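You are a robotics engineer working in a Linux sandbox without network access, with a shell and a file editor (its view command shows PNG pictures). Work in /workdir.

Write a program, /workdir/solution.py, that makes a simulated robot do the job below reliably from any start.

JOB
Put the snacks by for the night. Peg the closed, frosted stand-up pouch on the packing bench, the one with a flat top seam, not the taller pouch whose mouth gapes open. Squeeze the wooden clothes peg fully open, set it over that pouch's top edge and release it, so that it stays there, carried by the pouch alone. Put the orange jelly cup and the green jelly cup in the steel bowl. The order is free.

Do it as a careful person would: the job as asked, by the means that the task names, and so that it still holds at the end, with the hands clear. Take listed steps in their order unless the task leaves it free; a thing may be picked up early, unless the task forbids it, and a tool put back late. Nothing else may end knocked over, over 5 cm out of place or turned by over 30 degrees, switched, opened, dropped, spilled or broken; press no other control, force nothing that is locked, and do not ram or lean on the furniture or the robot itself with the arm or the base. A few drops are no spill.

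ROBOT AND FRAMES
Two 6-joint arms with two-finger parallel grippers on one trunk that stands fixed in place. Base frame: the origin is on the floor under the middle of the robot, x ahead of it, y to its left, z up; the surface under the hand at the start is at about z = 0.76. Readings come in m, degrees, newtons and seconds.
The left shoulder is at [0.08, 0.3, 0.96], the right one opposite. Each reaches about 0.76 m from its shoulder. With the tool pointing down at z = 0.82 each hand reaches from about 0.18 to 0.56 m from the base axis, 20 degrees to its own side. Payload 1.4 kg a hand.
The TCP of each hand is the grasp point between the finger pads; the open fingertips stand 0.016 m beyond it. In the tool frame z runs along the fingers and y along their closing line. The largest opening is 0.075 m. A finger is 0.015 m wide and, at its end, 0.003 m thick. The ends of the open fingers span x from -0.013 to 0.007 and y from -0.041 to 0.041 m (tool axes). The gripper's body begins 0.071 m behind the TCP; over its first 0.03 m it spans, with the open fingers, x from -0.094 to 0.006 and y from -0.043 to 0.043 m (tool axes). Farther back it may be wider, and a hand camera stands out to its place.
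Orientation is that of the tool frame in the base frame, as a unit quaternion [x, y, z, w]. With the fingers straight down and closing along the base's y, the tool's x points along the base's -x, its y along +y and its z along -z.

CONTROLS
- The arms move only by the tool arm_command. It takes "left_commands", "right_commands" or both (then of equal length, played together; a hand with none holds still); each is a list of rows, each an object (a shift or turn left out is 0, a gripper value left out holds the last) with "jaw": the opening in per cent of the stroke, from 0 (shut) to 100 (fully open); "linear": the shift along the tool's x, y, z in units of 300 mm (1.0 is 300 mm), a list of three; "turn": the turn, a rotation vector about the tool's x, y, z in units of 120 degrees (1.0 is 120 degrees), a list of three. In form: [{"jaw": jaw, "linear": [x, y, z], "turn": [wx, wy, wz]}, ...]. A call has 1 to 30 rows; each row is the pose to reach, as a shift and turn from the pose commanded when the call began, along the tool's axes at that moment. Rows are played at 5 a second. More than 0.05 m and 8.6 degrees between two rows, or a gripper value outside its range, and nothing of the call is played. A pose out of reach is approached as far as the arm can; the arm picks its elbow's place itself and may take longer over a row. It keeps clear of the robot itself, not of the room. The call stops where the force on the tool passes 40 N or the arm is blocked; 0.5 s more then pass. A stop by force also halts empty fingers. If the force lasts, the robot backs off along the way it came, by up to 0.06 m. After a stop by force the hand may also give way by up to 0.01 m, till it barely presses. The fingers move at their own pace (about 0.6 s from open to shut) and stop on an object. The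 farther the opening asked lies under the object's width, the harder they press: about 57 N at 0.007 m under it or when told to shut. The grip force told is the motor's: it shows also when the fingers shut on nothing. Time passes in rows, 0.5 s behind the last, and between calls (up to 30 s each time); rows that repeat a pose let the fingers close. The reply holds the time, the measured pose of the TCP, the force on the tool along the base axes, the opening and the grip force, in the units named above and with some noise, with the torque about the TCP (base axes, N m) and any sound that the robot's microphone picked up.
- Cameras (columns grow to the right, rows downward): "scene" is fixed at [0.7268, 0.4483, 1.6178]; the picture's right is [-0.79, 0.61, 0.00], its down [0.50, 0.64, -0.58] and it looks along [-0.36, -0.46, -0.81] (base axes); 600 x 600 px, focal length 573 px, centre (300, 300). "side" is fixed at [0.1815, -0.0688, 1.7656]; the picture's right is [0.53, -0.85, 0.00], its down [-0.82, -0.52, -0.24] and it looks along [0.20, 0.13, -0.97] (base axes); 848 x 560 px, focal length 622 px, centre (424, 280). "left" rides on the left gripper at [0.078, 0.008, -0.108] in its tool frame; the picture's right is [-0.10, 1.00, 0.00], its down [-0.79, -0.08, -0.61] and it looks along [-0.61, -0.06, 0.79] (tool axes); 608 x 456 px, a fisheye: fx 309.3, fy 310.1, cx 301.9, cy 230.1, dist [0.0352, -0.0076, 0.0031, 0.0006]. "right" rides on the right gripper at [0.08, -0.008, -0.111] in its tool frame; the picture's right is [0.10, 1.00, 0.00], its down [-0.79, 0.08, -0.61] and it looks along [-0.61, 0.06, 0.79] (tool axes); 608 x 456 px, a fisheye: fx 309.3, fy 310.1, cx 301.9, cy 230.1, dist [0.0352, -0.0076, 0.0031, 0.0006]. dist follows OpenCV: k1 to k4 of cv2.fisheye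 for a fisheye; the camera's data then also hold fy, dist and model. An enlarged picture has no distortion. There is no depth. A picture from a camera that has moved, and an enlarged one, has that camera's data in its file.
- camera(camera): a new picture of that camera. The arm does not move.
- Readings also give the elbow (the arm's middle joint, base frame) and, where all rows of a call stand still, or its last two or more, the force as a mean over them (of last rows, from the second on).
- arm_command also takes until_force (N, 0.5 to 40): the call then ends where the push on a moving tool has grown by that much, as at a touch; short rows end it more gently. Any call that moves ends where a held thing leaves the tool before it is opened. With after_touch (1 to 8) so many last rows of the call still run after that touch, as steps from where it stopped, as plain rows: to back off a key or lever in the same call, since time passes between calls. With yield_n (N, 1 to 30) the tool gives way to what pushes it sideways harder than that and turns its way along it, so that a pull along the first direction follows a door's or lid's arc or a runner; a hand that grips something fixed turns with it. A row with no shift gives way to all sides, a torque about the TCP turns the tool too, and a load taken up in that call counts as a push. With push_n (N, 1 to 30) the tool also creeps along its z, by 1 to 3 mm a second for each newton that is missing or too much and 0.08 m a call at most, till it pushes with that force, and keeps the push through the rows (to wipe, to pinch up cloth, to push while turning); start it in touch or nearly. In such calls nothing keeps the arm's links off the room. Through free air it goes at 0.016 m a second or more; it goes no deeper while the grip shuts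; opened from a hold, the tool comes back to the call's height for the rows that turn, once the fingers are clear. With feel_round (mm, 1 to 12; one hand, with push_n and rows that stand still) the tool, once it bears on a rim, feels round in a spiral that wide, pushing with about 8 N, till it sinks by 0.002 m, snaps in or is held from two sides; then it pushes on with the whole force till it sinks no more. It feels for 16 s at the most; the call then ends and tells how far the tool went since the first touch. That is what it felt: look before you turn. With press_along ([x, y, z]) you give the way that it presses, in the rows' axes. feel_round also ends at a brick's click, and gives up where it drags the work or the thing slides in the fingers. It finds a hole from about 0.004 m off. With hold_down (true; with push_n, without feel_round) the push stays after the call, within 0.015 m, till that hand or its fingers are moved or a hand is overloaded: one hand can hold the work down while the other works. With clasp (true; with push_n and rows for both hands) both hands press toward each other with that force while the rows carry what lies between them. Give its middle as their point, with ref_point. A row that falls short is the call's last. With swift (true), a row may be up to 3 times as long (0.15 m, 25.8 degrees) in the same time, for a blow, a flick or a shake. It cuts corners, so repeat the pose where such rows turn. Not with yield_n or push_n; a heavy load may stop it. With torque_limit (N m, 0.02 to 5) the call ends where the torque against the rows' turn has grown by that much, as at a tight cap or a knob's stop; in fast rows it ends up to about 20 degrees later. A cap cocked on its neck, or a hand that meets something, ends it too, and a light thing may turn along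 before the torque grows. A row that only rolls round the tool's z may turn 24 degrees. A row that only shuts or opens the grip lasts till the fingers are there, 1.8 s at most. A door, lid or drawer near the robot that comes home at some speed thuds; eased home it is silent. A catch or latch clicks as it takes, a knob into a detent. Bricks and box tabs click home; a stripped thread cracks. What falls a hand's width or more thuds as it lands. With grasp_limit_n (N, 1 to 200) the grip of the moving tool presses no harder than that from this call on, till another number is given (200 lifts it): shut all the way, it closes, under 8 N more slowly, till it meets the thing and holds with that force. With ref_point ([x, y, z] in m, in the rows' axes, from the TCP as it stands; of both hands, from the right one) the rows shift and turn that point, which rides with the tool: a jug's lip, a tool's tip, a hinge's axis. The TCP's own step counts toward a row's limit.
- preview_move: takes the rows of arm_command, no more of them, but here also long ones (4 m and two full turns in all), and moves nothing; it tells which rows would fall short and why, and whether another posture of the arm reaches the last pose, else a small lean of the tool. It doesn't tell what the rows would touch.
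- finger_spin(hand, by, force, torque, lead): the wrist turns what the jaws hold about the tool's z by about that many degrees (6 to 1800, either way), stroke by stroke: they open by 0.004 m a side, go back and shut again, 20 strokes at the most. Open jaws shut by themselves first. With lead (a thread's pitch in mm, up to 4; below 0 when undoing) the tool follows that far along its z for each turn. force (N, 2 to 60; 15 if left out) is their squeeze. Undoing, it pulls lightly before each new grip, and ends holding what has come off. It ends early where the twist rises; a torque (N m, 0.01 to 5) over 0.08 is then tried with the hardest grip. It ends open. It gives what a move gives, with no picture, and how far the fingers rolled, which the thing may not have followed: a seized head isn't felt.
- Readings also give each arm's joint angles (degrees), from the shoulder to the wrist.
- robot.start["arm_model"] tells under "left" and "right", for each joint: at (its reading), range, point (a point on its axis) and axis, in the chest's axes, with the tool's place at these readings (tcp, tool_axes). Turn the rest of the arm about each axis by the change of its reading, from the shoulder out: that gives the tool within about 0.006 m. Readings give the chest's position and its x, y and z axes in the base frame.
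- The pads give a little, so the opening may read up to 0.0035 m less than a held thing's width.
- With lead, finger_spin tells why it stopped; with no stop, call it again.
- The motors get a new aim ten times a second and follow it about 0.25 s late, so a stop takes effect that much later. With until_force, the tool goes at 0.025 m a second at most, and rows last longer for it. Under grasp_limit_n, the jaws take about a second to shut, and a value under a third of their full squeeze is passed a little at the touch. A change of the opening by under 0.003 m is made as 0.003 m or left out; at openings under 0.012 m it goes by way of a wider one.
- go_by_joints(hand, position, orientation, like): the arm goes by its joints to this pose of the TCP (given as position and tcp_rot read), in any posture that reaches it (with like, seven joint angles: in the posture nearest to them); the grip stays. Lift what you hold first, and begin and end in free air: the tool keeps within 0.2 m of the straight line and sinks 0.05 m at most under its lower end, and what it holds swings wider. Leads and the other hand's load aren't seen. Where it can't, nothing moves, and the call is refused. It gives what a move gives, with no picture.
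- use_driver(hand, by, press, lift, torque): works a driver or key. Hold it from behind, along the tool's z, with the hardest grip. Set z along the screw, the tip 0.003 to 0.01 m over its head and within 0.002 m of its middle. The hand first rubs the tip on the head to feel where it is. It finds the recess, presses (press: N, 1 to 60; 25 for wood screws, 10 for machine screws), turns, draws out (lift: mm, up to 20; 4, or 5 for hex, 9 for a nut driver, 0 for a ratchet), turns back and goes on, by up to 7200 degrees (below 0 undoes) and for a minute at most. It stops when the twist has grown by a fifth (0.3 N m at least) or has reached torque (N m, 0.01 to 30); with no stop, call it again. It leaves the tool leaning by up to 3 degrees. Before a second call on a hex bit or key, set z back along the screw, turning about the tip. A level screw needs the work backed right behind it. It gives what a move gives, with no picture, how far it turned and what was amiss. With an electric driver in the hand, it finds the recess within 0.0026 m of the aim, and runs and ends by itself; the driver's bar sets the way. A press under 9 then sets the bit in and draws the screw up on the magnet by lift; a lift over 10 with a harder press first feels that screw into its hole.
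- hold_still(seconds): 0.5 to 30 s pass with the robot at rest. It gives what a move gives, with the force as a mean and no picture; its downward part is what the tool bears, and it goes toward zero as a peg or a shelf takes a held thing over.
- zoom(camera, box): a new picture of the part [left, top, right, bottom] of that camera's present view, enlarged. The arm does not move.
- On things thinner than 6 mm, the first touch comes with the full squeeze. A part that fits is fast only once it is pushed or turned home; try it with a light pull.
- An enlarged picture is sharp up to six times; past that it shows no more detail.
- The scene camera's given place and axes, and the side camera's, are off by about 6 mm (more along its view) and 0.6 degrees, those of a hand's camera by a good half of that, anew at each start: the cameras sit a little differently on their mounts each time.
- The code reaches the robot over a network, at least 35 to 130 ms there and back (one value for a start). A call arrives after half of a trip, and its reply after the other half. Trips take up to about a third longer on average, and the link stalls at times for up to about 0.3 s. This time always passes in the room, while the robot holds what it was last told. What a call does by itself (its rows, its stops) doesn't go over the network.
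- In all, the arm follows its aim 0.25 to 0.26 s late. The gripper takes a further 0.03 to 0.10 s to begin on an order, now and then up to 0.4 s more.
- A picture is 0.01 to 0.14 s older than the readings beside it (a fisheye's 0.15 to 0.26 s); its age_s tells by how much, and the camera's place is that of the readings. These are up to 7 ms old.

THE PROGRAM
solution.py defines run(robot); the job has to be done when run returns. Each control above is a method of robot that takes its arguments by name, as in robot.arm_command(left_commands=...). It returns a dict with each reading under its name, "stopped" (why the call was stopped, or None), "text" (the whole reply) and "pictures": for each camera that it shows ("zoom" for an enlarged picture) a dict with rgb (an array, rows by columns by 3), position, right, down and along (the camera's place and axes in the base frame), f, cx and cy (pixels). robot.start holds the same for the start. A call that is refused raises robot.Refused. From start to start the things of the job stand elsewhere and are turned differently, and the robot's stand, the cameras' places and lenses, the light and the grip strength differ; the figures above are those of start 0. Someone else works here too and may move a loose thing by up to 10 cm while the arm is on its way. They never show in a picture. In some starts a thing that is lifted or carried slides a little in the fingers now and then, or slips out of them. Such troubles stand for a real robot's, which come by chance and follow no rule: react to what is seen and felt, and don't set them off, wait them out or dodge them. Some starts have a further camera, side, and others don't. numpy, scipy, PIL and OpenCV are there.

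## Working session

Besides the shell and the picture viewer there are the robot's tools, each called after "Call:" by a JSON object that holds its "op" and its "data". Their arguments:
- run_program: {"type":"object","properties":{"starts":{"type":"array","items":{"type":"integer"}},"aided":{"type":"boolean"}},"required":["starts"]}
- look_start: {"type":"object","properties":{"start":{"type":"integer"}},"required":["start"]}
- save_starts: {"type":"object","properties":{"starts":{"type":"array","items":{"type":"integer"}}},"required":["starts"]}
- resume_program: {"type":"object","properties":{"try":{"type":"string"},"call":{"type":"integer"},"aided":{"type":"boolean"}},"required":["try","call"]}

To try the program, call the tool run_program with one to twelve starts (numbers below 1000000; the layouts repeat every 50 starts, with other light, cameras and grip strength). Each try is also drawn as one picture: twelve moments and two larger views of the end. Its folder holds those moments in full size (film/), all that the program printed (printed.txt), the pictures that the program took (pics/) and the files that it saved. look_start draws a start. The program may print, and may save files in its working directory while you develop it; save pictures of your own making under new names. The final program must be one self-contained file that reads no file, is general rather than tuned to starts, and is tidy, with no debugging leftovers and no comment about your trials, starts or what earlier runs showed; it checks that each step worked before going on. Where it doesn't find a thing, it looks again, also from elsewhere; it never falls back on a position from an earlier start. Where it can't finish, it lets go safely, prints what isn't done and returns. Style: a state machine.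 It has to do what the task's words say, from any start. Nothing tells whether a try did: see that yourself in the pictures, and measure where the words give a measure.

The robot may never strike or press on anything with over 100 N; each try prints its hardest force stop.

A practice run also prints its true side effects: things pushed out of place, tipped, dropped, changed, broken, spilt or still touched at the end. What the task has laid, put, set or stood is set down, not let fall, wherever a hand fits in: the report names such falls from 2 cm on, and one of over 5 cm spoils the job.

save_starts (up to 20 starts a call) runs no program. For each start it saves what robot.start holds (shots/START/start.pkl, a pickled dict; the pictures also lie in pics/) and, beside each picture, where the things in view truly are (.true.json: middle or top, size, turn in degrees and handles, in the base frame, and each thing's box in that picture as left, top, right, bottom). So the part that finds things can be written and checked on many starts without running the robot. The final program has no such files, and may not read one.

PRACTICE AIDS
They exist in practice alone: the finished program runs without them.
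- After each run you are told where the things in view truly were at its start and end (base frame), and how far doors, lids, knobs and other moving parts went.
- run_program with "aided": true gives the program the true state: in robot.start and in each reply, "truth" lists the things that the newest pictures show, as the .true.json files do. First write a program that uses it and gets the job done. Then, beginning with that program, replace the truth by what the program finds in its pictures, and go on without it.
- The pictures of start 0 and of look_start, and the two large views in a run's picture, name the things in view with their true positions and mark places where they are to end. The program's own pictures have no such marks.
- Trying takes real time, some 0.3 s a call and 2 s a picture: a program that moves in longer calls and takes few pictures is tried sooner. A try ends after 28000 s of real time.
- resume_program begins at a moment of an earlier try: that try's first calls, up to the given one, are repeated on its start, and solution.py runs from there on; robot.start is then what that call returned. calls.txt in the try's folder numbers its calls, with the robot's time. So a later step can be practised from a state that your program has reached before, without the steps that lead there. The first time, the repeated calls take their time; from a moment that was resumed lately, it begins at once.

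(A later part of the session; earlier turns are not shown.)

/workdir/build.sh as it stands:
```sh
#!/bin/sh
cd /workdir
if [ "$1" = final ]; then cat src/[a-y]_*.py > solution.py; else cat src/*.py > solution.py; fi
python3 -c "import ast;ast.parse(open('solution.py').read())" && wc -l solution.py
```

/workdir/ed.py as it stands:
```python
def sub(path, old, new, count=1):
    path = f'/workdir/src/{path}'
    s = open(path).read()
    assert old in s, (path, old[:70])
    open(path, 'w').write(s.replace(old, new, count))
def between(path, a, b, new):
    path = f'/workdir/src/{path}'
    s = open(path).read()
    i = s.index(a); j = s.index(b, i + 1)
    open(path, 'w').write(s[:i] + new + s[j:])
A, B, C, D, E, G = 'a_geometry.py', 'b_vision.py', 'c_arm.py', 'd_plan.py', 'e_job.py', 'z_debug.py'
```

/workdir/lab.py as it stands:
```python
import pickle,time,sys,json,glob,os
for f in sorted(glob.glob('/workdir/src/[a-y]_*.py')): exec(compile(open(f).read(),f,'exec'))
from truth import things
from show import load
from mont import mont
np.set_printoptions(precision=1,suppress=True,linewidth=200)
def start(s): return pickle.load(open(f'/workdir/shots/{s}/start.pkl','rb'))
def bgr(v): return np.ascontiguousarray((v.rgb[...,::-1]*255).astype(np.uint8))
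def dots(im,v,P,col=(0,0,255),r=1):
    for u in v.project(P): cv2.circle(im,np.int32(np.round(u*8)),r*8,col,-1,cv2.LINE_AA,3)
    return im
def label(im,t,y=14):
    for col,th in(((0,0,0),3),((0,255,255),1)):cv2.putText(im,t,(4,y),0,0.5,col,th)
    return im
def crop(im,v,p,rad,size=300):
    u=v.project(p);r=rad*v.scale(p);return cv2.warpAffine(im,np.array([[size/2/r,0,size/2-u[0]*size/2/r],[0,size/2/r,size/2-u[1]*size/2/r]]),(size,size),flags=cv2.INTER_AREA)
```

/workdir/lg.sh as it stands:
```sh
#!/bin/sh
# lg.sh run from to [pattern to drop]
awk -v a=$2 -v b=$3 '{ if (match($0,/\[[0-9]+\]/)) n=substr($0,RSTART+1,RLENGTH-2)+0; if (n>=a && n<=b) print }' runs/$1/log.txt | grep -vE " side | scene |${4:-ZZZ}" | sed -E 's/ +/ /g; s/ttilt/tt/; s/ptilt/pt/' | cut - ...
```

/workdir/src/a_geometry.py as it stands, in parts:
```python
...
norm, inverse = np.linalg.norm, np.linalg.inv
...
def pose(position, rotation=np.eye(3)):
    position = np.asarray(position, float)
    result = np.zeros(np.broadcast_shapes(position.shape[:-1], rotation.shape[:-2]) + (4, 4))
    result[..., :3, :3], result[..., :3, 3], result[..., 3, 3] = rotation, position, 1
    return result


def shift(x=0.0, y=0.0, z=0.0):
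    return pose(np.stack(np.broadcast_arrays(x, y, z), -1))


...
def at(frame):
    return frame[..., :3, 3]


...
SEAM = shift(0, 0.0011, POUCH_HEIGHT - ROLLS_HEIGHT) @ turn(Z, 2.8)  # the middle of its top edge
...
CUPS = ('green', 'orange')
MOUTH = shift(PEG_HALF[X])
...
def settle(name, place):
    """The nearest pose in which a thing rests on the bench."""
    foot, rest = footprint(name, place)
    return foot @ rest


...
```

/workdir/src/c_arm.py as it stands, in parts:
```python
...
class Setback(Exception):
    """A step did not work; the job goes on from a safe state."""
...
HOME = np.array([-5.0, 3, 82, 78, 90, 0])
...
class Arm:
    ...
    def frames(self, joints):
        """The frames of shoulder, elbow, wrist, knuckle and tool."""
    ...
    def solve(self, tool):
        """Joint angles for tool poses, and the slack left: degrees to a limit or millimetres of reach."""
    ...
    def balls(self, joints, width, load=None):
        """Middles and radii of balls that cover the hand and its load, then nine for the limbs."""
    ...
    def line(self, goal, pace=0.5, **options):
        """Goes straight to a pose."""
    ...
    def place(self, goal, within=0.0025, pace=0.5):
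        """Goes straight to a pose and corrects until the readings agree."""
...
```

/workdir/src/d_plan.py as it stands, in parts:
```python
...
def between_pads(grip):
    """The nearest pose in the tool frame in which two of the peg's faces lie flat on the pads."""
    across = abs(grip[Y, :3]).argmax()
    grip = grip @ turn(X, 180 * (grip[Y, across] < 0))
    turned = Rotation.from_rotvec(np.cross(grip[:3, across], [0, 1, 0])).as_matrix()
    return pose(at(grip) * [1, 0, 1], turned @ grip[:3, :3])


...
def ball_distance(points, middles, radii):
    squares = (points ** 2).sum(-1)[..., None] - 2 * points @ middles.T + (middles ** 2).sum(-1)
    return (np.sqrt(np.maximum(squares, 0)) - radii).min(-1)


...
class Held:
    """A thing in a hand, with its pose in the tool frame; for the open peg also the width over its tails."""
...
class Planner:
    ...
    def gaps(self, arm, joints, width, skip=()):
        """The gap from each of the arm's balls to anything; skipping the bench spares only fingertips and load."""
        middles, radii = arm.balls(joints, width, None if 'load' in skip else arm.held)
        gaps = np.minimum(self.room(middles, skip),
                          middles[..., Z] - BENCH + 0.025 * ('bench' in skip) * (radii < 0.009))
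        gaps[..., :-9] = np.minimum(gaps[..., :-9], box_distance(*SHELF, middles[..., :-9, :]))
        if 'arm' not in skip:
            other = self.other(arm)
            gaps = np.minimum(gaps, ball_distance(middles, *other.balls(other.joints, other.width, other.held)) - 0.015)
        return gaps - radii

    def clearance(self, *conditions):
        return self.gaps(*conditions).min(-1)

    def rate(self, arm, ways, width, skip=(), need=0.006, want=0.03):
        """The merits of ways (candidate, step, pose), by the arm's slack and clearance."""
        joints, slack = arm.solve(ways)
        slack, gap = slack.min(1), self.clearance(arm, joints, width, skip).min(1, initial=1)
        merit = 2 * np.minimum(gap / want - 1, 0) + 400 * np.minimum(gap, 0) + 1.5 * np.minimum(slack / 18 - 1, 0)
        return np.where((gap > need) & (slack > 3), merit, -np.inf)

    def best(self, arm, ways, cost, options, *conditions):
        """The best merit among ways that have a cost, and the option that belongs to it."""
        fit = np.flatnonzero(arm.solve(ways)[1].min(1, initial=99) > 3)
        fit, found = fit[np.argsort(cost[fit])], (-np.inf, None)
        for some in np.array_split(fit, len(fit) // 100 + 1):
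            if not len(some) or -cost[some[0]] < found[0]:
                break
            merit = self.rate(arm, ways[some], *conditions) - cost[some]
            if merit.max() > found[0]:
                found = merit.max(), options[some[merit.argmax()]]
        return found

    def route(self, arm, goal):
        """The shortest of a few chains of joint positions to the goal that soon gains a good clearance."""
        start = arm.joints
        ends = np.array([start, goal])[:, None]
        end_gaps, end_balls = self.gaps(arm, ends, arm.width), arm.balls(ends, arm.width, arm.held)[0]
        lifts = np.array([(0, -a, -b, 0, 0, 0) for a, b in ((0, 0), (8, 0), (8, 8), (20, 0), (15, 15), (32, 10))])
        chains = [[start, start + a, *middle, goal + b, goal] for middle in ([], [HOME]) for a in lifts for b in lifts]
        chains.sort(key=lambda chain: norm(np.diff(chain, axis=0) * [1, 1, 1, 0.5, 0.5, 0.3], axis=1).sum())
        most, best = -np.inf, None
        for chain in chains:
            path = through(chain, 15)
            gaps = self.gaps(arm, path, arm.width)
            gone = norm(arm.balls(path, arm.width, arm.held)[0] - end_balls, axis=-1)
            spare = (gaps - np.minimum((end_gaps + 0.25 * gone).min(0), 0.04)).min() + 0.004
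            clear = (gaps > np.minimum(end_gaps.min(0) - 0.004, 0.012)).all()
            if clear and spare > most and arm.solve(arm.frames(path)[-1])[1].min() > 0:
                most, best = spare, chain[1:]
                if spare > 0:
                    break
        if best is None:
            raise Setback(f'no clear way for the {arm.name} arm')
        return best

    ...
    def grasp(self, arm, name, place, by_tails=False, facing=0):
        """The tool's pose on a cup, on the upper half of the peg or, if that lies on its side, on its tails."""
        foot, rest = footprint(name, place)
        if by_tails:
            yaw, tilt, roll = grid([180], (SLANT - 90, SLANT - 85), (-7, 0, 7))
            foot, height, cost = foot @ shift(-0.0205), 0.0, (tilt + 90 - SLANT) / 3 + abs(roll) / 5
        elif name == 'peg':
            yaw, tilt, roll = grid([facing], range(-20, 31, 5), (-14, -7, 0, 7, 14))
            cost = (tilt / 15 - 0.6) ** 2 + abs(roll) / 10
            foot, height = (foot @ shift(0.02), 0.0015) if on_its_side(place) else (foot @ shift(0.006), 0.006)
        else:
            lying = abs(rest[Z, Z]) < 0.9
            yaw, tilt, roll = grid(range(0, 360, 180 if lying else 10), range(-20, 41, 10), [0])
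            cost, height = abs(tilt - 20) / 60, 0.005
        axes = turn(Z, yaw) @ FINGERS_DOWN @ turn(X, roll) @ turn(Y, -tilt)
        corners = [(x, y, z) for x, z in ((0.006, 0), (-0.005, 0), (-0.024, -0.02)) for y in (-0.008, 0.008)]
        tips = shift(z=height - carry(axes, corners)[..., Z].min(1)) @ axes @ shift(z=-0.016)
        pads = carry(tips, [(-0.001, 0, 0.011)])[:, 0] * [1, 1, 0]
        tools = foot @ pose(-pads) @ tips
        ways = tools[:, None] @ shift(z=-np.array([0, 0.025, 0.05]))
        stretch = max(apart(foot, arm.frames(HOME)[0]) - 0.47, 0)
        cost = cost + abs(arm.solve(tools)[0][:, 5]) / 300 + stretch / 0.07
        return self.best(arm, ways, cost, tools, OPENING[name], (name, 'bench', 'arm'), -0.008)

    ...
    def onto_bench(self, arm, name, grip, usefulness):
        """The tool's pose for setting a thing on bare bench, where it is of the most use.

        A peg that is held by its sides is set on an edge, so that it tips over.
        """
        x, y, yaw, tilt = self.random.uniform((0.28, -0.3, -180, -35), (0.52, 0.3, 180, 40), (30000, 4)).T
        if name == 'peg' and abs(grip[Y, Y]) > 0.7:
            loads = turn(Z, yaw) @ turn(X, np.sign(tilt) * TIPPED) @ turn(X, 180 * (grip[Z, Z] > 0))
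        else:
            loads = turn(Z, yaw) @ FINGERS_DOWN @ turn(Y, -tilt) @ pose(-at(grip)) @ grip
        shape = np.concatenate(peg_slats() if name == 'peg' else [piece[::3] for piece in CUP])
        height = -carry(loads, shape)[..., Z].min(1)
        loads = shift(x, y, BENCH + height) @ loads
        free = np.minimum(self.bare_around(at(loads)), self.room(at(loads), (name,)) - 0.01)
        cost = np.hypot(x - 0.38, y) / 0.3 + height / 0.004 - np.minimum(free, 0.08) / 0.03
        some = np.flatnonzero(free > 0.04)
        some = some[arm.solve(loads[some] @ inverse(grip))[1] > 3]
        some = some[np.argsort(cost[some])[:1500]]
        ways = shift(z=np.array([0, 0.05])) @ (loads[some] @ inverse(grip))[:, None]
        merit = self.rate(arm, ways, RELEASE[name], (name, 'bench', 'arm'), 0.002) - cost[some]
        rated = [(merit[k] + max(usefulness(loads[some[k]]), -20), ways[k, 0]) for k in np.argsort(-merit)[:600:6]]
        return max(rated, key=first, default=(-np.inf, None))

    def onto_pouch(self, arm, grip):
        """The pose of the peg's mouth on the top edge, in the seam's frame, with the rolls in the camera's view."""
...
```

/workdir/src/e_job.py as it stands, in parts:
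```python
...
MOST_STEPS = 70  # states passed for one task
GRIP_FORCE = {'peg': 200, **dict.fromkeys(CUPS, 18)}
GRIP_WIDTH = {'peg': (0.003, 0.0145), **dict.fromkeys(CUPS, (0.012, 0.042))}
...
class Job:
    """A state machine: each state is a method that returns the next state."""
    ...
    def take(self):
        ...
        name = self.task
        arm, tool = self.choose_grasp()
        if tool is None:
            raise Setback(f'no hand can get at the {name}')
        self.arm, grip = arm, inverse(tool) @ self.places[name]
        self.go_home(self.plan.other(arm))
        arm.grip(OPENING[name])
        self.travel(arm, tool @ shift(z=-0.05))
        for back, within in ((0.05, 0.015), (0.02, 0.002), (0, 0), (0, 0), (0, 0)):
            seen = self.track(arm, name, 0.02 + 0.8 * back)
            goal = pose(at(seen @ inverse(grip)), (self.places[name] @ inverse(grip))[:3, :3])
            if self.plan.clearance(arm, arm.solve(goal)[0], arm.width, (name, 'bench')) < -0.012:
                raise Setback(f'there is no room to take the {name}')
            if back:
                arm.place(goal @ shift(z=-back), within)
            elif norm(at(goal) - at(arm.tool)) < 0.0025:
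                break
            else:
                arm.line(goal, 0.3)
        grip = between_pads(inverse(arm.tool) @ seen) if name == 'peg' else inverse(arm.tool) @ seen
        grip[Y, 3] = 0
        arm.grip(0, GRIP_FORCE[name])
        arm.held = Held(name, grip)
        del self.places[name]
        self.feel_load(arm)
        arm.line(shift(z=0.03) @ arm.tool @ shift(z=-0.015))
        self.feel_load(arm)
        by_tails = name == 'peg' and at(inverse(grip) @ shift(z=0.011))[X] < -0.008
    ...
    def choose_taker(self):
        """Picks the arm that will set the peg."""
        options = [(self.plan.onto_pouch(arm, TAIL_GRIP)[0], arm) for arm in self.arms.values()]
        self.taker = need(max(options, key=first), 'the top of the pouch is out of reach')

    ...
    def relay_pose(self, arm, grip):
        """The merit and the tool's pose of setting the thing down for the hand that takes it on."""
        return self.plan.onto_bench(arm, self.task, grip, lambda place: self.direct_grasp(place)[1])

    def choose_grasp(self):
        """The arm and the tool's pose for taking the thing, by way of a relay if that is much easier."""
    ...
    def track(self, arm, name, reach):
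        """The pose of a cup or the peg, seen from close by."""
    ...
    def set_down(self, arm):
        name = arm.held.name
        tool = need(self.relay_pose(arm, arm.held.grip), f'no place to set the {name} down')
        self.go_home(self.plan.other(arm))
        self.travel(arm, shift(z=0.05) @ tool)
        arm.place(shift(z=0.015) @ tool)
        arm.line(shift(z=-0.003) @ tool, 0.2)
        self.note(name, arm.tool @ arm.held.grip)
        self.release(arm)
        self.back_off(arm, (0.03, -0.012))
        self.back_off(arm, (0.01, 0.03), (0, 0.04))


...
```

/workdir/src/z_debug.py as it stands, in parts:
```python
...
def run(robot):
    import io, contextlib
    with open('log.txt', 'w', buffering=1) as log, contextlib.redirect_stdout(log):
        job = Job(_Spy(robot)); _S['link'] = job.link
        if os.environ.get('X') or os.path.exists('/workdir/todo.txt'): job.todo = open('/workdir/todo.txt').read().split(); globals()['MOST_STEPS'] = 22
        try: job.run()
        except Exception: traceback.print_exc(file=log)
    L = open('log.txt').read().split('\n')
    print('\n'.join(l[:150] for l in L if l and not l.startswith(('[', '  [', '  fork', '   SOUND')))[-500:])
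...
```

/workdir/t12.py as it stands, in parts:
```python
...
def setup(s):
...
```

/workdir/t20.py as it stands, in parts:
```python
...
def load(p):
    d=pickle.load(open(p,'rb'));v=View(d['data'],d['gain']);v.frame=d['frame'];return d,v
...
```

```bash
cd /workdir && ./lg.sh 068_start4 130 200 'onto_bench|vantage|fork|pouch q' 190 | cut -c1-165; grep -nE "^\[|^[a-z]|STOP|SOUND|grip " runs/068_start13/log.txt | cut -c1-130
```

```text
 [131] see_mouth [44. 6.3 2.6] tip 0.3 lean -3.2 skew 0.5 w=0.0076 | pivot est [46. 6.1 2.6] true [49.4 6.1 0. ] jaw 12.0 pt 0
 [131] dab [-0.1 1.5] -> [ 6.3 2.6 917.1] edge 0.0
 [133] see_mouth [43.2 6.2 2.6] tip 0.3 lean -3.2 skew 0.6 w=0.0076 | pivot est [45.2 6. 2.5] true [49.4 6.1 0. ] jaw 12.0 pt 0
 [133] dab [-0.2 1.5] -> [ 6.2 2.6 917. ] edge 0.0
 [135] see_mouth [43.8 6.3 2.7] tip 0.3 lean -3.4 skew 0.5 w=0.0076 | pivot est [45.9 6.2 2.6] true [49.4 6.1 0. ] jaw 12.0 pt 0
 [135] dab [-0.1 0. ] -> [ 6.3 2.7 917.1] edge 0.0
[135] t=214.4 STRADDLE ['peg'] right
 [136] see_mouth [43.9 6.4 2.8] tip 0.2 lean -3.4 skew 0.6 w=0.0076 | pivot est [46. 6.3 2.7] true [49.4 6.1 0. ] jaw 12.0 pt 0
 [138] line right left [-6.3 0.1 -2.2 -0. -0.4 -0.1] F=[0.2, 0.1, -2.8] w=0.0073
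[138] t=222.8 HOVER ['peg'] right
 [140] #80 right peg q=0.84 at [475.7 -21.8 983. ] err [ 4.7 -3.8 -8. ] yaw 64.6 tt 94 intool [19.7 0.8 25.7] up [-57.3 1.5 -0.4]
 [141] see_mouth [84. -1.5 31.7] tip 1.7 lean 1.5 skew -0.3 w=0.0073 | pivot est [83. -2.6 31.7] true [88.3 -2.9 32. ] jaw 12.0 pt 0
 [142] line right left [-5.3 1. 3.1 -0.3 -1. -0.6] F=[-4.0, -2.2, -0.9] w=0.0073
 [143] line right left [ 1. -0.9 -0.4 0.3 0.1 0.2] F=[-3.7, -2.7, -0.4] w=0.0073
 [144] #82 right peg q=0.79 at [507.9 0.3 970.3] err [ 2.9 -1.7 -7.7] yaw 7.3 tt 96 intool [19.6 0.5 25.1] up [-57.3 0.6 1.2]
 [145] see_mouth [44.7 6.3 17.8] tip 0.3 lean 0.5 skew -0.1 w=0.0073 | pivot est [44.3 6.2 17.8] true [50.1 6.9 18. ] jaw 12.0 pt 0
 [146] line right left [ 2.8 1.5 -0. -0.5 0.4 -0.1] F=[-2.0, -1.2, 1.0] w=0.0073
 [147] line right left [-0.1 0.1 0.1 0.1 0.1 0.1] F=[0.9, 0.2, 0.8] w=0.0073
 [148] #84 right peg q=0.78 at [507.4 -0.3 965. ] err [ 4.4 -4.3 -7. ] yaw 11.0 tt 96 intool [19.2 0.3 24.9] up [-57.3 0.7 1.4]
 [149] see_mouth [46.3 3.8 13.7] tip 0.1 lean 0.8 skew 0.3 w=0.0073 | pivot est [45.8 3.7 13.7] true [50.1 4. 13. ] jaw 12.0 pt 0
 [150] line right left [ 0.1 -1.5 -0. 0.2 -0.2 0. ] F=[0.5, 0.7, 1.0] w=0.0073
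[150] t=233.4 FEEL_EDGE ['peg'] right
 [151] see_mouth [44. 4. 11.3] tip -0.2 lean 0.2 skew 0.4 w=0.0073 | pivot est [43.9 4.2 11.3] true [49.4 4.7 11. ] jaw 12.0 pt 0
 [153] see_mouth [45.5 6.5 6. ] tip -0.2 lean -0.9 skew 0.4 w=0.0073 | pivot est [46.1 6.7 6. ] true [48.7 6.8 5. ] jaw 12.0 pt 0
 [153] dab [2. 7.3] -> [ 6.5 6. 920.7] edge 917.0
 [155] see_mouth [45.1 6.1 3.9] tip -0.3 lean -1.3 skew 0.3 w=0.0073 | pivot est [45.9 6.2 3.9] true [49.4 6.1 2. ] jaw 12.0 pt 0
 [155] dab [-0.3 1.5] -> [ 6.1 3.9 918.6] edge 917.0
 [157] see_mouth [44.6 6. 2. ] tip -0.3 lean -1.7 skew 0.4 w=0.0073 | pivot est [45.6 6.2 2. ] true [49.4 6.1 1. ] jaw 12.0 pt 0
 [157] dab [-0. 1.5] -> [ 6. 2. 917.1] edge 917.0
 [159] see_mouth [44.2 6.2 0.7] tip -0.2 lean -2.2 skew 0.7 w=0.0073 | pivot est [45.6 6.3 0.7] true [49.4 6.1 0. ] jaw 12.0 pt 0
 [159] dab [0. 1.5] -> [ 6.2 0.7 915.8] edge 917.0
 [161] see_mouth [44.1 6.6 1. ] tip 0.0 lean -2.5 skew 0.2 w=0.0073 | pivot est [45.6 6.6 0.9] true [49.4 6.1 0. ] jaw 12.0 pt 0
 [161] dab [-0.1 1.5] -> [ 6.6 1. 915.8] edge 917.0
 [163] see_mouth [43. 5. 1.5] tip 0.3 lean -3.1 skew 0.4 w=0.0073 | pivot est [44.9 4.8 1.4] true [48. 4.7 0. ] jaw 12.0 pt 0
 [163] dab [-0.3 1.5] -> [ 5. 1.5 916. ] edge 917.0
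 [165] see_mouth [44.2 6.1 1.6] tip 0.2 lean -3.2 skew 0.3 w=0.0073 | pivot est [46.2 6. 1.6] true [50.1 5.4 0. ] jaw 12.0 pt 0
 [165] dab [0.5 0. ] -> [ 6.1 1.6 916. ] edge 917.0
[165] t=276.8 STRADDLE ['peg'] right
 [166] see_mouth [44. 6. 1.5] tip 0.2 lean -3.3 skew 0.2 w=0.0073 | pivot est [46.1 5.8 1.5] true [50.1 5.4 0. ] jaw 12.0 pt 0
 [168] see_mouth [49.4 -1.9 -4.2] tip -0.2 lean -1.0 skew 0.8 w=0.0073 | pivot est [50. -1.7 -4.2] true [53.7 -2.3 -7. ] jaw 12.0 pt 0
 [168] dab [-6. -1.] -> [ -1.9 -4.2 910.2] edge 915.9
 [170] see_mouth [48.6 -1.2 -0.5] tip -0.3 lean -0.7 skew 1.1 w=0.0073 | pivot est [49. -1. -0.5] true [52.3 -0. -3. ] jaw 12.0 pt 0
 [170] dab [-0.6 -1.7] -> [ -1.2 -0.5 913.9] edge 915.9
 [172] see_mouth [49. -0.9 -0.9] tip -0.4 lean -0.9 skew 1.1 w=0.0073 | pivot est [49.6 -0.6 -0.9] true [52.3 -0. -4. ] jaw 12.0 pt 0
 [172] dab [0. 0.5] -> [ -0.9 -0.9 912.6] edge 915.9
[172] t=296.0 LET_GO ['peg'] right
 [173] grip right (0, 28) -> 0.0076 F=27.2
 [174] grip right (0, 14) -> 0.0078 F=16.2
 [175] grip right (0, 6) -> 0.0095 F=7.0
 [176] grip right (0.021,) -> 0.0207 F=0.0
 [177] grip right (0.045,) -> 0.0445 F=0.1
 [178] line right left [ 5.6 0.5 -0.3 -0.6 0.8 0.5] F=[3.7, 2.6, -0.1] w=0.0445
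[178] t=304.7 GIVE_UP ['peg'] right
[179] t=308.4 CHOOSE [] right
Not done: the peg on the closed pouch
1:[0] t=0.0 PREPARE ['peg'] None
6:[4] t=5.2 CHOOSE ['peg'] None
12:[9] t=5.2 INSPECT ['peg'] None
26:[18] t=12.2 TAKE ['peg'] left
30:  [19] grip left (0.028,) -> 0.0281 F=0.1
49:  [34] grip left (0, 200) -> 0.0095 F=49.9
51:[35] t=38.5 RELAY ['peg'] left
53:relay: no clear way for the left arm
54:[35] t=38.5 RECOVER ['peg'] left
55:[36] t=45.7 CHOOSE ['peg'] left
60:[40] t=45.7 RELAY ['peg'] left
62:relay: no clear way for the left arm
63:[40] t=45.7 RECOVER ['peg'] left
64:[40] t=45.7 CHOOSE ['peg'] left
69:[44] t=45.7 RELAY ['peg'] left
73:  [49] grip left (0.021,) -> 0.0213 F=0.0
76:[52] t=72.5 CHOOSE ['peg'] left
82:[57] t=72.5 INSPECT ['peg'] left
96:[66] t=79.0 TAKE ['peg'] left
100:  [68] grip right (0.028,) -> 0.0286 F=0.1
115:  [79] grip right (0, 200) -> 0.0092 F=50.0
117:[80] t=106.5 RELAY ['peg'] right
121:  [84] grip right (0.021,) -> 0.0205 F=0.0
124:[87] t=123.4 CHOOSE ['peg'] right
130:[92] t=123.4 INSPECT ['peg'] right
144:[101] t=130.3 GIVE_UP ['peg'] left
145:[102] t=138.1 CHOOSE [] left
```

```bash
cd /workdir && ./lg.sh 068_start13 18 102 'vantage|fork|pouch q' 190 | cut -c1-165
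```

```text
[18] t=12.2 TAKE ['peg'] left
 [18] onto_bench left -3.20
 [18] onto_bench right -3.18
 [18] onto_bench right -6.71
 [19] grip left (0.028,) -> 0.0281 F=0.1
 [21] #14 left peg q=1.00 at [389.6 -36. 769.9] err [-2.4 -2. 3.9] yaw 5.3 tt 0 intool [10. -3.1 65.1] up [-1.9 3.2 57.2]
 [21] #15 left peg q=1.00 at [389.6 -35.9 769.9] err [-2.4 -1.9 3.9] yaw 5.3 tt 0 intool [10. -3.1 65.1] up [-1.9 3.2 57.2]
 [22] #16 left peg q=1.00 at [389.5 -35.4 771.4] err [-2.5 -1.4 5.4] yaw 5.2 tt 0 intool [10.2 -3. 63.5] up [-2.9 1.4 57.2]
 [22] #17 left peg q=1.00 at [389.8 -36.7 768.7] err [-2.2 -2.7 2.7] yaw 5.3 tt 0 intool [ 9.4 -3.2 66.4] up [-0.9 2.5 57.2]
 [23] line left left [ 0.4 0.3 2. 0. 0.1 -0.5] F=[-0.9, 1.3, 1.9] w=0.0281
 [24] line left left [-2.1 0.1 -3.4 -0.2 -0.3 0.4] F=[-2.8, 2.5, 0.4] w=0.0281
 [25] line left left [-1.9 1.1 -2.1 -0.1 -0.4 0.1] F=[-0.3, 1.2, -3.0] w=0.0281
 [26] line left left [ 2.1 -1.7 1.6 0. 0.2 -0.1] F=[-0.3, 1.2, -1.8] w=0.0281
 [27] line left left [ 0.6 0.8 -2.1 -0. 0.1 -0.1] F=[4.0, -4.6, -0.8] w=0.0281
 [28] #18 left peg q=1.00 at [387.9 -37.3 771.3] err [-4.1 -3.3 5.3] yaw 5.0 tt 0 intool [ 6.5 -1. 33.8] up [-2.4 0.1 57.2]
 [28] #19 left peg q=1.00 at [387.9 -37.3 771.2] err [-4.1 -3.3 5.2] yaw 5.0 tt 0 intool [ 6.5 -1. 33.8] up [-2.4 0.1 57.3]
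 [29] line left left [-0. -1.3 3.8 -0.1 0. -0.1] F=[-4.2, 5.4, 0.4] w=0.0281
 [30] #20 left peg q=1.00 at [388.2 -40.4 766.4] err [-3.8 -6.4 0.4] yaw 5.0 tt 0 intool [ 4.5 -2.2 24.9] up [-0.4 -0.9 57.3]
 [30] #21 left peg q=1.00 at [388.2 -40.4 766.4] err [-3.8 -6.4 0.4] yaw 5.0 tt 0 intool [ 4.5 -2.2 24.9] up [-0.4 -0.9 57.3]
 [31] line left left [2.4 0.1 1.3 0.2 0.7 0.3] F=[-1.7, 2.4, 0.9] w=0.0281
 [32] #22 left peg q=0.99 at [387.7 -40.5 766.4] err [-4.3 -6.5 0.4] yaw 5.2 tt 0 intool [ 8.7 -0.7 17.2] up [-0.1 -0. 57.3]
 [32] #23 left peg q=1.00 at [387.6 -40.2 766.9] err [-4.4 -6.2 0.9] yaw 5.2 tt 0 intool [ 8.9 -0.6 16.6] up [-0.5 -0.3 57.3]
 [33] line left left [-2.1 0.7 -1.9 -0.2 -0.6 -0. ] F=[-1.3, 1.4, 0.8] w=0.0281
 [34] grip left (0, 200) -> 0.0095 F=49.9
 [35] line left left [-1.6 -1.2 -3.9 -0. -0.3 0. ] F=[0.4, -0.4, -1.1] w=0.0095
[35] t=38.5 RELAY ['peg'] left
 [35] onto_bench left -3.40
relay: no clear way for the left arm
[35] t=38.5 RECOVER ['peg'] left
[36] t=45.7 CHOOSE ['peg'] left
[40] t=45.7 RELAY ['peg'] left
 [40] onto_bench left -3.16
relay: no clear way for the left arm
[40] t=45.7 RECOVER ['peg'] left
[40] t=45.7 CHOOSE ['peg'] left
[44] t=45.7 RELAY ['peg'] left
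 [44] onto_bench left -3.18
 [47] line left left [-0.4 -1.6 -0.1 0.2 0. -0.2] F=[-2.4, 1.6, 2.7] w=0.0095
 [48] line left left [-0.3 12.9 0.3 -1.9 -0.3 0.2] F=[-1.7, 1.3, 4.5] w=0.0095
 [49] grip left (0.021,) -> 0.0213 F=0.0
 [50] line left left [ 1.4 -2.6 -1.7 0.6 0.2 0.4] F=[1.3, -3.1, -2.9] w=0.0213
 [51] line left left [ -0.5 -10.5 0.4 1.9 -0.1 -0.1] F=[1.7, -0.8, -3.3] w=0.0213
[52] t=72.5 CHOOSE ['peg'] left
[57] t=72.5 INSPECT ['peg'] left
 [57] choose_taker left
 [65] #42 left peg q=1.00 at [409.2 -33.7 764.3] err [-2.8 -4.7 -1.7] yaw 3.1 tt 0 intool [ 37.7 -2.2 210.2] up [-4. -0.2 57.2]
[66] t=79.0 TAKE ['peg'] left
 [66] onto_bench left -3.26
 [66] onto_bench left -3.37
 [66] onto_bench right -3.21
 [68] grip right (0.028,) -> 0.0286 F=0.1
 [70] #43 right peg q=1.00 at [405.6 -16.8 769.1] err [-6.4 12.2 3.1] yaw -2.1 tt 0 intool [ 2.9 17.9 70.9] up [ 0.1 4.5 57.1]
 [70] #44 right peg q=1.00 at [406. -16.4 768.5] err [-6. 12.6 2.5] yaw -2.3 tt 0 intool [ 2.6 18. 71.6] up [ 0.9 4.2 57.1]
 [71] line right left [-2.6 -0.2 -1.5 0. -0.1 0.2] F=[-3.1, -4.0, 0.4] w=0.0286
 [72] #45 right peg q=1.00 at [402.4 -19.7 772.3] err [-9.6 9.3 6.3] yaw -2.3 tt 0 intool [ 7.2 0.7 60.1] up [-2.9 4.6 57. ]
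 [72] #46 right peg q=1.00 at [404.2 -18.1 768.9] err [-7.8 10.9 2.9] yaw -2.5 tt 0 intool [ 5.7 0.9 64. ] up [-0.7 3.1 57.2]
 [73] line right left [-0.2 0.7 -0.3 0.1 -0.3 -0.1] F=[-4.0, -3.0, 0.4] w=0.0286
 [74] #47 right peg q=1.00 at [404.5 -22.6 770.6] err [-7.5 6.4 4.6] yaw -2.6 tt 0 intool [ 7.3 -1.6 36.9] up [-2. 5.1 57. ]
 [74] #48 right peg q=1.00 at [404.5 -22.6 770.6] err [-7.5 6.4 4.6] yaw -2.6 tt 0 intool [ 7.3 -1.6 36.9] up [-2. 5.1 57. ]
 [75] line right left [-1. -2.2 0.4 -0. -0.4 0.3] F=[-4.5, -3.4, 2.1] w=0.0286
 [76] #49 right peg q=1.00 at [408.1 -22.3 765.6] err [-3.9 6.7 -0.4] yaw -2.8 tt 0 intool [ 4.1 -2.4 21.7] up [ 0. 5.1 57.1]
 [76] #50 right peg q=1.00 at [408.2 -22.3 765.6] err [-3.8 6.7 -0.4] yaw -2.8 tt 0 intool [ 4.1 -2.4 21.7] up [ 0.1 5.1 57.1]
 [77] line right left [ 0.5 -1.1 -0.7 0.1 0.2 0.1] F=[-3.8, -2.1, 0.3] w=0.0286
 [78] #51 right peg q=0.99 at [408.4 -22.9 766.1] err [-3.6 6.1 0.1] yaw -2.8 tt 0 intool [ 7. -0.2 14.5] up [-0. 4.8 57.1]
 [78] #52 right peg q=0.99 at [408.4 -22.8 766.1] err [-3.6 6.2 0.1] yaw -2.8 tt 0 intool [ 7. -0.2 14.6] up [-0. 4.8 57.1]
 [79] grip right (0, 200) -> 0.0092 F=50.0
 [80] line right left [-5. 1.7 -2.3 -0.1 -0.8 -0.1] F=[-0.4, 0.3, -2.3] w=0.0089
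[80] t=106.5 RELAY ['peg'] right
 [80] onto_bench right -3.18
 [82] line right left [ 0.9 -1.4 0.2 -0.3 0.3 0. ] F=[-0.1, -0.3, 2.4] w=0.0089
 [83] line right left [ 1.1 -12.6 5.8 1.9 0.2 -0.6] F=[-4.0, -1.6, 5.7] w=0.0089
 [84] grip right (0.021,) -> 0.0205 F=0.0
 [85] line right left [ 0.5 -1.4 -8.8 0.6 -0. 1.4] F=[-5.4, 1.7, 3.5] w=0.0205
 [86] line right left [-5.4 18.4 -0.2 -2.5 -0.7 -0.8] F=[0.2, 0.9, -2.1] w=0.0211
[87] t=123.4 CHOOSE ['peg'] right
[92] t=123.4 INSPECT ['peg'] right
 [92] choose_taker left
 [100] #63 left peg q=0.90 at [408.5 -29.9 762.3] err [-0.5 -7.9 -5.7] yaw 0.3 tt 90 intool [ 29.4 -4.8 220.7] up [-6.3 -5.7 56.7]
[101] t=130.3 GIVE_UP ['peg'] left
[102] t=138.1 CHOOSE [] left
Not done: the peg on the closed pouch
```

```bash
cd /workdir && cat > p1.py <<'EOF'
from ed import *
sub(D, """        if 'arm' not in skip:
            other = self.other(arm)
            gaps = np.minimum(gaps, ball_distance(middles, *other.balls(other.joints, other.width, other.held)) - 0.015)
        return gaps - radii""", """        other = self.other(arm)
        others = other.balls(HOME if 'arm' in skip else other.joints, other.width, other.held)
        return np.minimum(gaps, ball_distance(middles, *others) - 0.015) - radii""")
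sub(D, '''"""The gap from each of the arm's balls to anything; skipping the bench spares only fingertips and load."""''', '''"""The gap from each of the arm's balls to anything.

        Skipping the bench spares only fingertips and load; skipping the other arm counts on its going home.
        """''')
EOF
python3 p1.py; cat > t36.py <<'EOF'
from t12 import *
def setarm(a, t, w):
    r = a.link.readings; r[a.name + '_position'] = at(t); r[a.name + '_tcp_rot'] = Rotation.from_matrix(t[:3, :3]).as_quat(); r[a.name + '_width'] = w
for s in map(int, sys.argv[1:]):
  o = f'{s:2}'
  for seed in range(4):
    L, P = setup(s); P.random = np.random.default_rng(seed)
    J = Job.__new__(Job); J.plan, J.places, J.arms, J.steps = P, P.places, L.arms, 3
    for c in CUPS: del P.places[c]
    J.task = 'peg'; J.choose_taker()
    def go(a, t, tag, w):
        global o
        try: P.route(a, a.solve(t)[0] if t.ndim > 1 else t)
        except Setback:
            q = a.solve(t)[0] if t.ndim > 1 else t
            o += f' FAIL {tag} {a.name} {a.joints}->{q} gap {P.clearance(a, q, w) * 1000:.0f}\n'
        setarm(a, t if t.ndim > 1 else a.frames(t)[-1], w)
    for k in range(3):
        a, t = J.choose_grasp(); g = between_pads(inverse(t) @ P.places['peg'])
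        go(a, t @ shift(z=-0.05), 'pre', 0.028)
        a.held = Held('peg', g); del P.places['peg']; setarm(a, shift(z=0.03) @ t @ shift(z=-0.015), 0.009)
        if at(inverse(g) @ shift(z=0.011))[X] < -0.008:
            seat = P.onto_pouch(a, g)[1]; tool = P.places['pouch'] @ SEAM @ seat @ inverse(g @ MOUTH)
            go(a, shift(z=0.01) @ tool @ shift(z=-0.05), 'hover', 0.009); a.held = None
            P.places['peg'] = tool @ g
            setarm(a, shift(z=0.04) @ tool @ shift(z=-0.05), 0.045); go(a, HOME, 'end', 0.045); o += ' ok'; break
        t = J.relay_pose(a, g)[1]; go(a, shift(z=0.05) @ t, 'tip', 0.009)
        P.places['peg'] = settle('peg', t @ g); a.held = None; setarm(a, shift(z=0.018) @ t @ shift(z=-0.04), 0.021); go(a, HOME, 'home', 0.021)
  print(o)
EOF
python3 t36.py $(seq 0 19)
```

```text
 0 FAIL tip left [ 45.6  33.6  95.8  47.3  86.3 -48.3]->[ 52.3  25.7 146.8 -48.6  93.8 -84.1] gap 14
 ok ok ok FAIL tip left [ 45.6  33.6  95.8  47.3  86.3 -48.3]->[ 52.2  24.5 149.6 -50.2  89.5 -87. ] gap 15
 ok
 1 ok ok ok ok
 2 ok ok ok ok
 3 ok ok ok ok
 4 ok ok ok ok
 5 ok ok ok ok
 6 ok ok ok ok
 7 ok ok FAIL pre right [-5.  3. 82. 78. 90.  0.]->[ 54.6  60.   61.6  65.5 120.  -62.2] gap -0
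 FAIL hover right [ 52.5  58.6  64.2  63.  120.2 -64.6]->[ 31.4  13.1  99.3  12.5  60.8 -18.9] gap 35
 ok FAIL pre right [-5.  3. 82. 78. 90.  0.]->[ 54.7  59.5  62.6  64.8 120.  -62.6] gap 1
 FAIL hover right [ 52.6  58.2  65.1  62.4 120.3 -65. ]->[ 31.4  13.1  99.3  12.5  60.8 -18.9] gap 35
 ok
 8 ok ok ok ok
 9 ok FAIL tip left [ 49.5  50.7  67.9  65.   93.6 -45.4]->[ 16.1  24.5 151.9 -51.3 103.9 -83.8] gap 5
 ok FAIL tip left [ 49.5  50.7  67.9  65.   93.6 -45.4]->[ 19.3  24.3 150.  -46.  115.8 -74.5] gap 9
 FAIL home left [ 23.4  24.5 156.3 -51.2 119.  -71.6]->[-5.  3. 82. 78. 90.  0.] gap 187
 ok FAIL tip left [ 49.5  50.7  67.9  65.   93.6 -45.4]->[ 19.6  23.2 153.1 -48.7 113.9 -76.1] gap 11
 ok
10 ok ok ok ok
11 ok ok FAIL tip left [ 38.5  40.3  84.2  50.  109.2  73.6]->[ 31.2  28.7 140.7 -47.6  86.6  74.9] gap 9
 ok ok
12 ok ok ok ok
13 ok ok ok ok
14 ok ok ok ok
15 ok ok ok ok
16 ok ok ok ok
17 ok ok ok ok
18 ok ok ok ok
19 ok ok ok ok
```

```bash
cd /workdir && cat > p1.py <<'EOF'
from ed import *
sub(D, "(radii < 0.009))", "(radii < 0.018))")
sub(D, "spares only fingertips and load", "spares only fingers and load")
sub(D, "range(-20, 31, 5), (-14", "range(-10, 31, 5), (-14")
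sub(D, "(0.28, -0.3, -180, -35)", "(0.28, -0.3, -180, -25)")
sub(D, "foot @ shift(0.006), 0.006)", "foot @ shift(0.008), 0.007)")
between(D, "        slack, gap = slack.min(1)", "    def best(", '''        gaps = self.gaps(arm, joints, width, skip).min(1, initial=1)
        slack, gap, limbs = slack.min(1), gaps.min(1, initial=1), gaps[:, -9:].min(1, initial=1)
        merit = 400 * np.minimum(gap, 0) + sum(weight * np.minimum(share - 1, 0) for weight, share
                                               in ((2, gap / want), (3, limbs / 0.04), (1.5, slack / 18)))
        return np.where((gap > need) & (slack > 3), merit, -np.inf)

''')
sub(D, """        most, best = -np.inf, None
        for chain in chains:
""", """        detours = self.random.uniform(-1, 1, (200, 2, 6)) * [15, 12, 12, 20, 15, 15] + [0, -12, -5, 0, 0, 0]
        most, best = -np.inf, None
        for chain in chains + [[start, start + a, *middle, goal + b, goal] for a, b in detours for middle in ([], [HOME])]:
""")
sub(D, """                if spare > 0:
                    break
        if best is None:""", """            if most > 0 or best is not None and chain is chains[-1]:
                break
        if best is None:""")
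between(E, "        for back, within in ((0.05, 0.015)", "        grip = between_pads", '''        for back, within in ((0.05, 0.015), (0.02, 0.002), *[(0, 0)] * 9):
            seen = self.track(arm, name, 0.02 + 0.8 * back)
            goal = pose(at(seen @ inverse(grip)), (self.places[name] @ inverse(grip))[:3, :3])
            if self.plan.clearance(arm, arm.solve(goal)[0], arm.width, (name, 'bench')) < -0.012:
                raise Setback(f'there is no room to take the {name}')
            if back:
                arm.place(goal @ shift(z=-back), within)
            elif (abs(at(inverse(self.places[name]) @ pose(at(goal) - at(arm.tool)) @ self.places[name])) < 0.0025).all():
                break
            else:
                arm.line(goal, 0.3)
''')
EOF
python3 p1.py; python3 t36.py $(seq 0 19);  python3 t17.py $(seq 0 19)
```

```text
 0 ok ok ok ok
 1 ok ok ok ok
 2 ok ok ok ok
 3 ok ok ok ok
 4 ok ok ok ok
 5 ok ok ok ok
 6 ok ok ok ok
 7 ok ok ok ok
 8 ok ok ok ok
 9 ok ok ok ok
10 ok ok ok ok
11 ok ok ok ok
12 ok ok ok ok
13 ok ok ok ok
14 ok ok ok ok
15 ok ok ok ok
16 ok ok ok ok
17 ok ok ok ok
18 ok ok ok ok
19 ok ok ok ok
 0 left tip(l -5.4 at [365.  -20.6] sl 27 cl 8 tz -0.56) pinch -1.2 grip [16.1  0.  22.4] pouch -1.6 along -45 tip 0/0 1.5
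 1 left tip(l -2.5 at [438.6  57.5] sl 28 cl 19 tz -0.55) pinch -1.1 grip [16.1  0.  22.4] pouch -1.6 along -45 tip 0/0 1.5
 2 left tip(r -0.9 at [385.6   9. ] sl 34 cl 19 tz -0.54) pinch -0.9 grip [16.1  0.  22.4] pouch -1.6 along 45 tip -0/-0 1.6
 3 left tip(l -1.9 at [363.7   5.1] sl 24 cl 19 tz -0.55) pinch -0.8 grip [16.1 -0.  22.4] pouch -1.6 along -45 tip 0/0 1.7
 4 right tip(l -1.0 at [ 414.  -145.4] sl 42 cl 20 tz -0.54) pinch -0.8 grip [16.1 -0.  22.4] pouch -1.6 along 45 tip -0/-0 1.6
 5 left tip(l -2.2 at [408.3   8.6] sl 26 cl 18 tz -0.53) pinch -0.8 grip [16.1  0.  22.4] pouch -1.6 along 45 tip -0/-0 1.2
 6 left tip(l -2.1 at [394.3  29.3] sl 24 cl 19 tz -0.54) pinch -0.8 grip [16.1 -0.  22.4] pouch -1.6 along -45 tip 0/0 1.7
 7 right tip(r -20.6 at [ 365.5 -153.3] sl 30 cl 19 tz -0.53) tip(r -8.8 at [ 375.7 -183.5] sl 27 cl 22 tz -0.99) pinch -2.1 grip [16.1 -0.  22.4] pouch -1.6 along -45 tip 0/0 3.2
 8 left tip(r -0.8 at [375.9  -1.2] sl 33 cl 19 tz -0.55) pinch -0.9 grip [16.1  0.  22.4] pouch -1.6 along 45 tip -0/-0 1.6
 9 left tip(l -3.5 at [434.8 287.6] sl 17 cl 14 tz -0.56) pinch -0.8 grip [16.1  0.  22.4] pouch -1.6 along -45 tip 0/0 1.2
10 left tip(r -1.4 at [381.7 -79.7] sl 34 cl 18 tz -0.53) pinch -1.1 grip [16.1  0.  22.4] pouch -1.6 along -45 tip 0/0 1.5
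11 left tip(l -2.5 at [424.5 -39.6] sl 34 cl 18 tz -0.53) pinch -1.0 grip [16.1  0.  22.4] pouch -1.6 along -45 tip 0/0 1.7
12 left tip(l -2.4 at [381.6 -55. ] sl 31 cl 17 tz -0.51) pinch -0.8 grip [16.1 -0.  22.4] pouch -1.6 along -45 tip 0/0 1.7
13 left tip(l -2.8 at [407.6 -51.6] sl 37 cl 19 tz -0.55) pinch -1.0 grip [16.1  0.  22.4] pouch -1.6 along -45 tip 0/0 1.6
14 left tip(r -1.1 at [439.7  11.2] sl 32 cl 19 tz -0.55) pinch -1.1 grip [16.1 -0.  22.4] pouch -1.6 along 45 tip -0/-0 1.5
15 left tip(l -5.1 at [378.8   6. ] sl 22 cl 19 tz -0.55) pinch -0.8 grip [16.1 -0.  22.4] pouch -2.0 along 45 tip -4/-0 1.2
16 left tip(l -2.0 at [381.7  -4.2] sl 26 cl 19 tz -0.54) pinch -0.8 grip [16.1  0.  22.4] pouch -1.6 along -45 tip 0/0 1.3
17 right tip(r -5.4 at [373.3   8.4] sl 26 cl 20 tz -0.55) pinch -0.8 grip [16.1  0.  22.4] pouch -1.6 along -45 tip 0/0 1.7
18 right tip(l -1.1 at [394.1 -18.3] sl 27 cl 19 tz -0.55) pinch -0.8 grip [16.1  0.  22.4] pouch -1.6 along -45 tip 0/0 1.9
19 left tip(l -20.3 at [363.   40.9] sl 20 cl 18 tz -0.53) pinch -0.8 grip [16.1  0.  22.4] pouch -2.4 along 45 tip -8/-0 1.9
```

```bash
cd /workdir && cat > p1.py <<'EOF'
from ed import *
sub(D, "(name, 'bench', 'arm'), -0.008)", "(name, 'bench', 'arm', 'load'), -0.008)")
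sub(D, "foot @ shift(-0.0205), 0.0,", "foot @ shift(-0.0205), 0.0005,")
between(E, "        for back, within in ((0.05, 0.015)", "        grip = between_pads", '''        for step, back in enumerate((0.05, 0.02, *[0] * 8)):
            seen = self.track(arm, name, 0.02 + 0.8 * back)
            goal = pose(at(seen @ inverse(grip)), (self.places[name] @ inverse(grip))[:3, :3])
            if self.plan.clearance(arm, arm.solve(goal)[0], arm.width, (name, 'bench')) < -0.012:
                raise Setback(f'there is no room to take the {name}')
            if back:
                arm.place(goal @ shift(z=-back), 0.25 * back - 0.002)
            elif norm(at(inverse(arm.tool) @ goal) * [1, 0.5, 1]) < PRECISION[name] * (1 + step / 20):
                break
            else:
                arm.line(goal, 0.3)
        else:
            raise Setback(f'the fingers do not get to the {name}')
''')
sub(E, "GRIP_FORCE = {", "PRECISION = {'peg': 0.0014, **dict.fromkeys(CUPS, 0.002)}\nGRIP_FORCE = {")
sub(E, """        arm.line(shift(z=-0.003) @ tool, 0.2)
""", """        arm.line(tool, 0.2)
        for _ in range(4):
            before = at(arm.tool)[Z]
            arm.line(shift(z=-0.006) @ arm.tool, 0.2)
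            if before - at(arm.tool)[Z] < 0.0025:
                break
""")
sub(G, "globals()['MOST_STEPS'] = 22", "globals()['MOST_STEPS'] = 36")
EOF
python3 p1.py; ./build.sh; python3 t17.py 0 7 9 15 17 19
```

```text
1654 solution.py
 0 left tip(l -2.0 at [365.  -20.6] sl 27 cl 8 tz -0.56) pinch -0.9 grip [15.8  0.  22.8] pouch -1.6 along -45 tip 0/0 1.6
 7 right tip(r -1.4 at [372.3   7.9] sl 23 cl 19 tz -0.53) pinch -0.6 grip [15.8  0.  22.8] pouch -1.6 along -45 tip 0/0 1.7
 9 left tip(l -2.5 at [434.8 287.6] sl 17 cl 14 tz -0.56) pinch -0.6 grip [15.8  0.  22.8] pouch -1.6 along -45 tip 0/0 1.2
15 left tip(l -0.5 at [378.8   6. ] sl 22 cl 19 tz -0.55) pinch -0.6 grip [15.8 -0.  22.8] pouch -2.0 along 45 tip -4/-0 1.4
17 right tip(r -0.5 at [373.3   8.4] sl 26 cl 20 tz -0.55) pinch -0.6 grip [15.8  0.  22.8] pouch -1.6 along -45 tip 0/0 1.8
19 left tip(l -0.9 at [363.   40.9] sl 20 cl 18 tz -0.53) pinch -0.6 grip [15.8  0.  22.8] pouch -2.4 along 45 tip -8/-0 1.7
```

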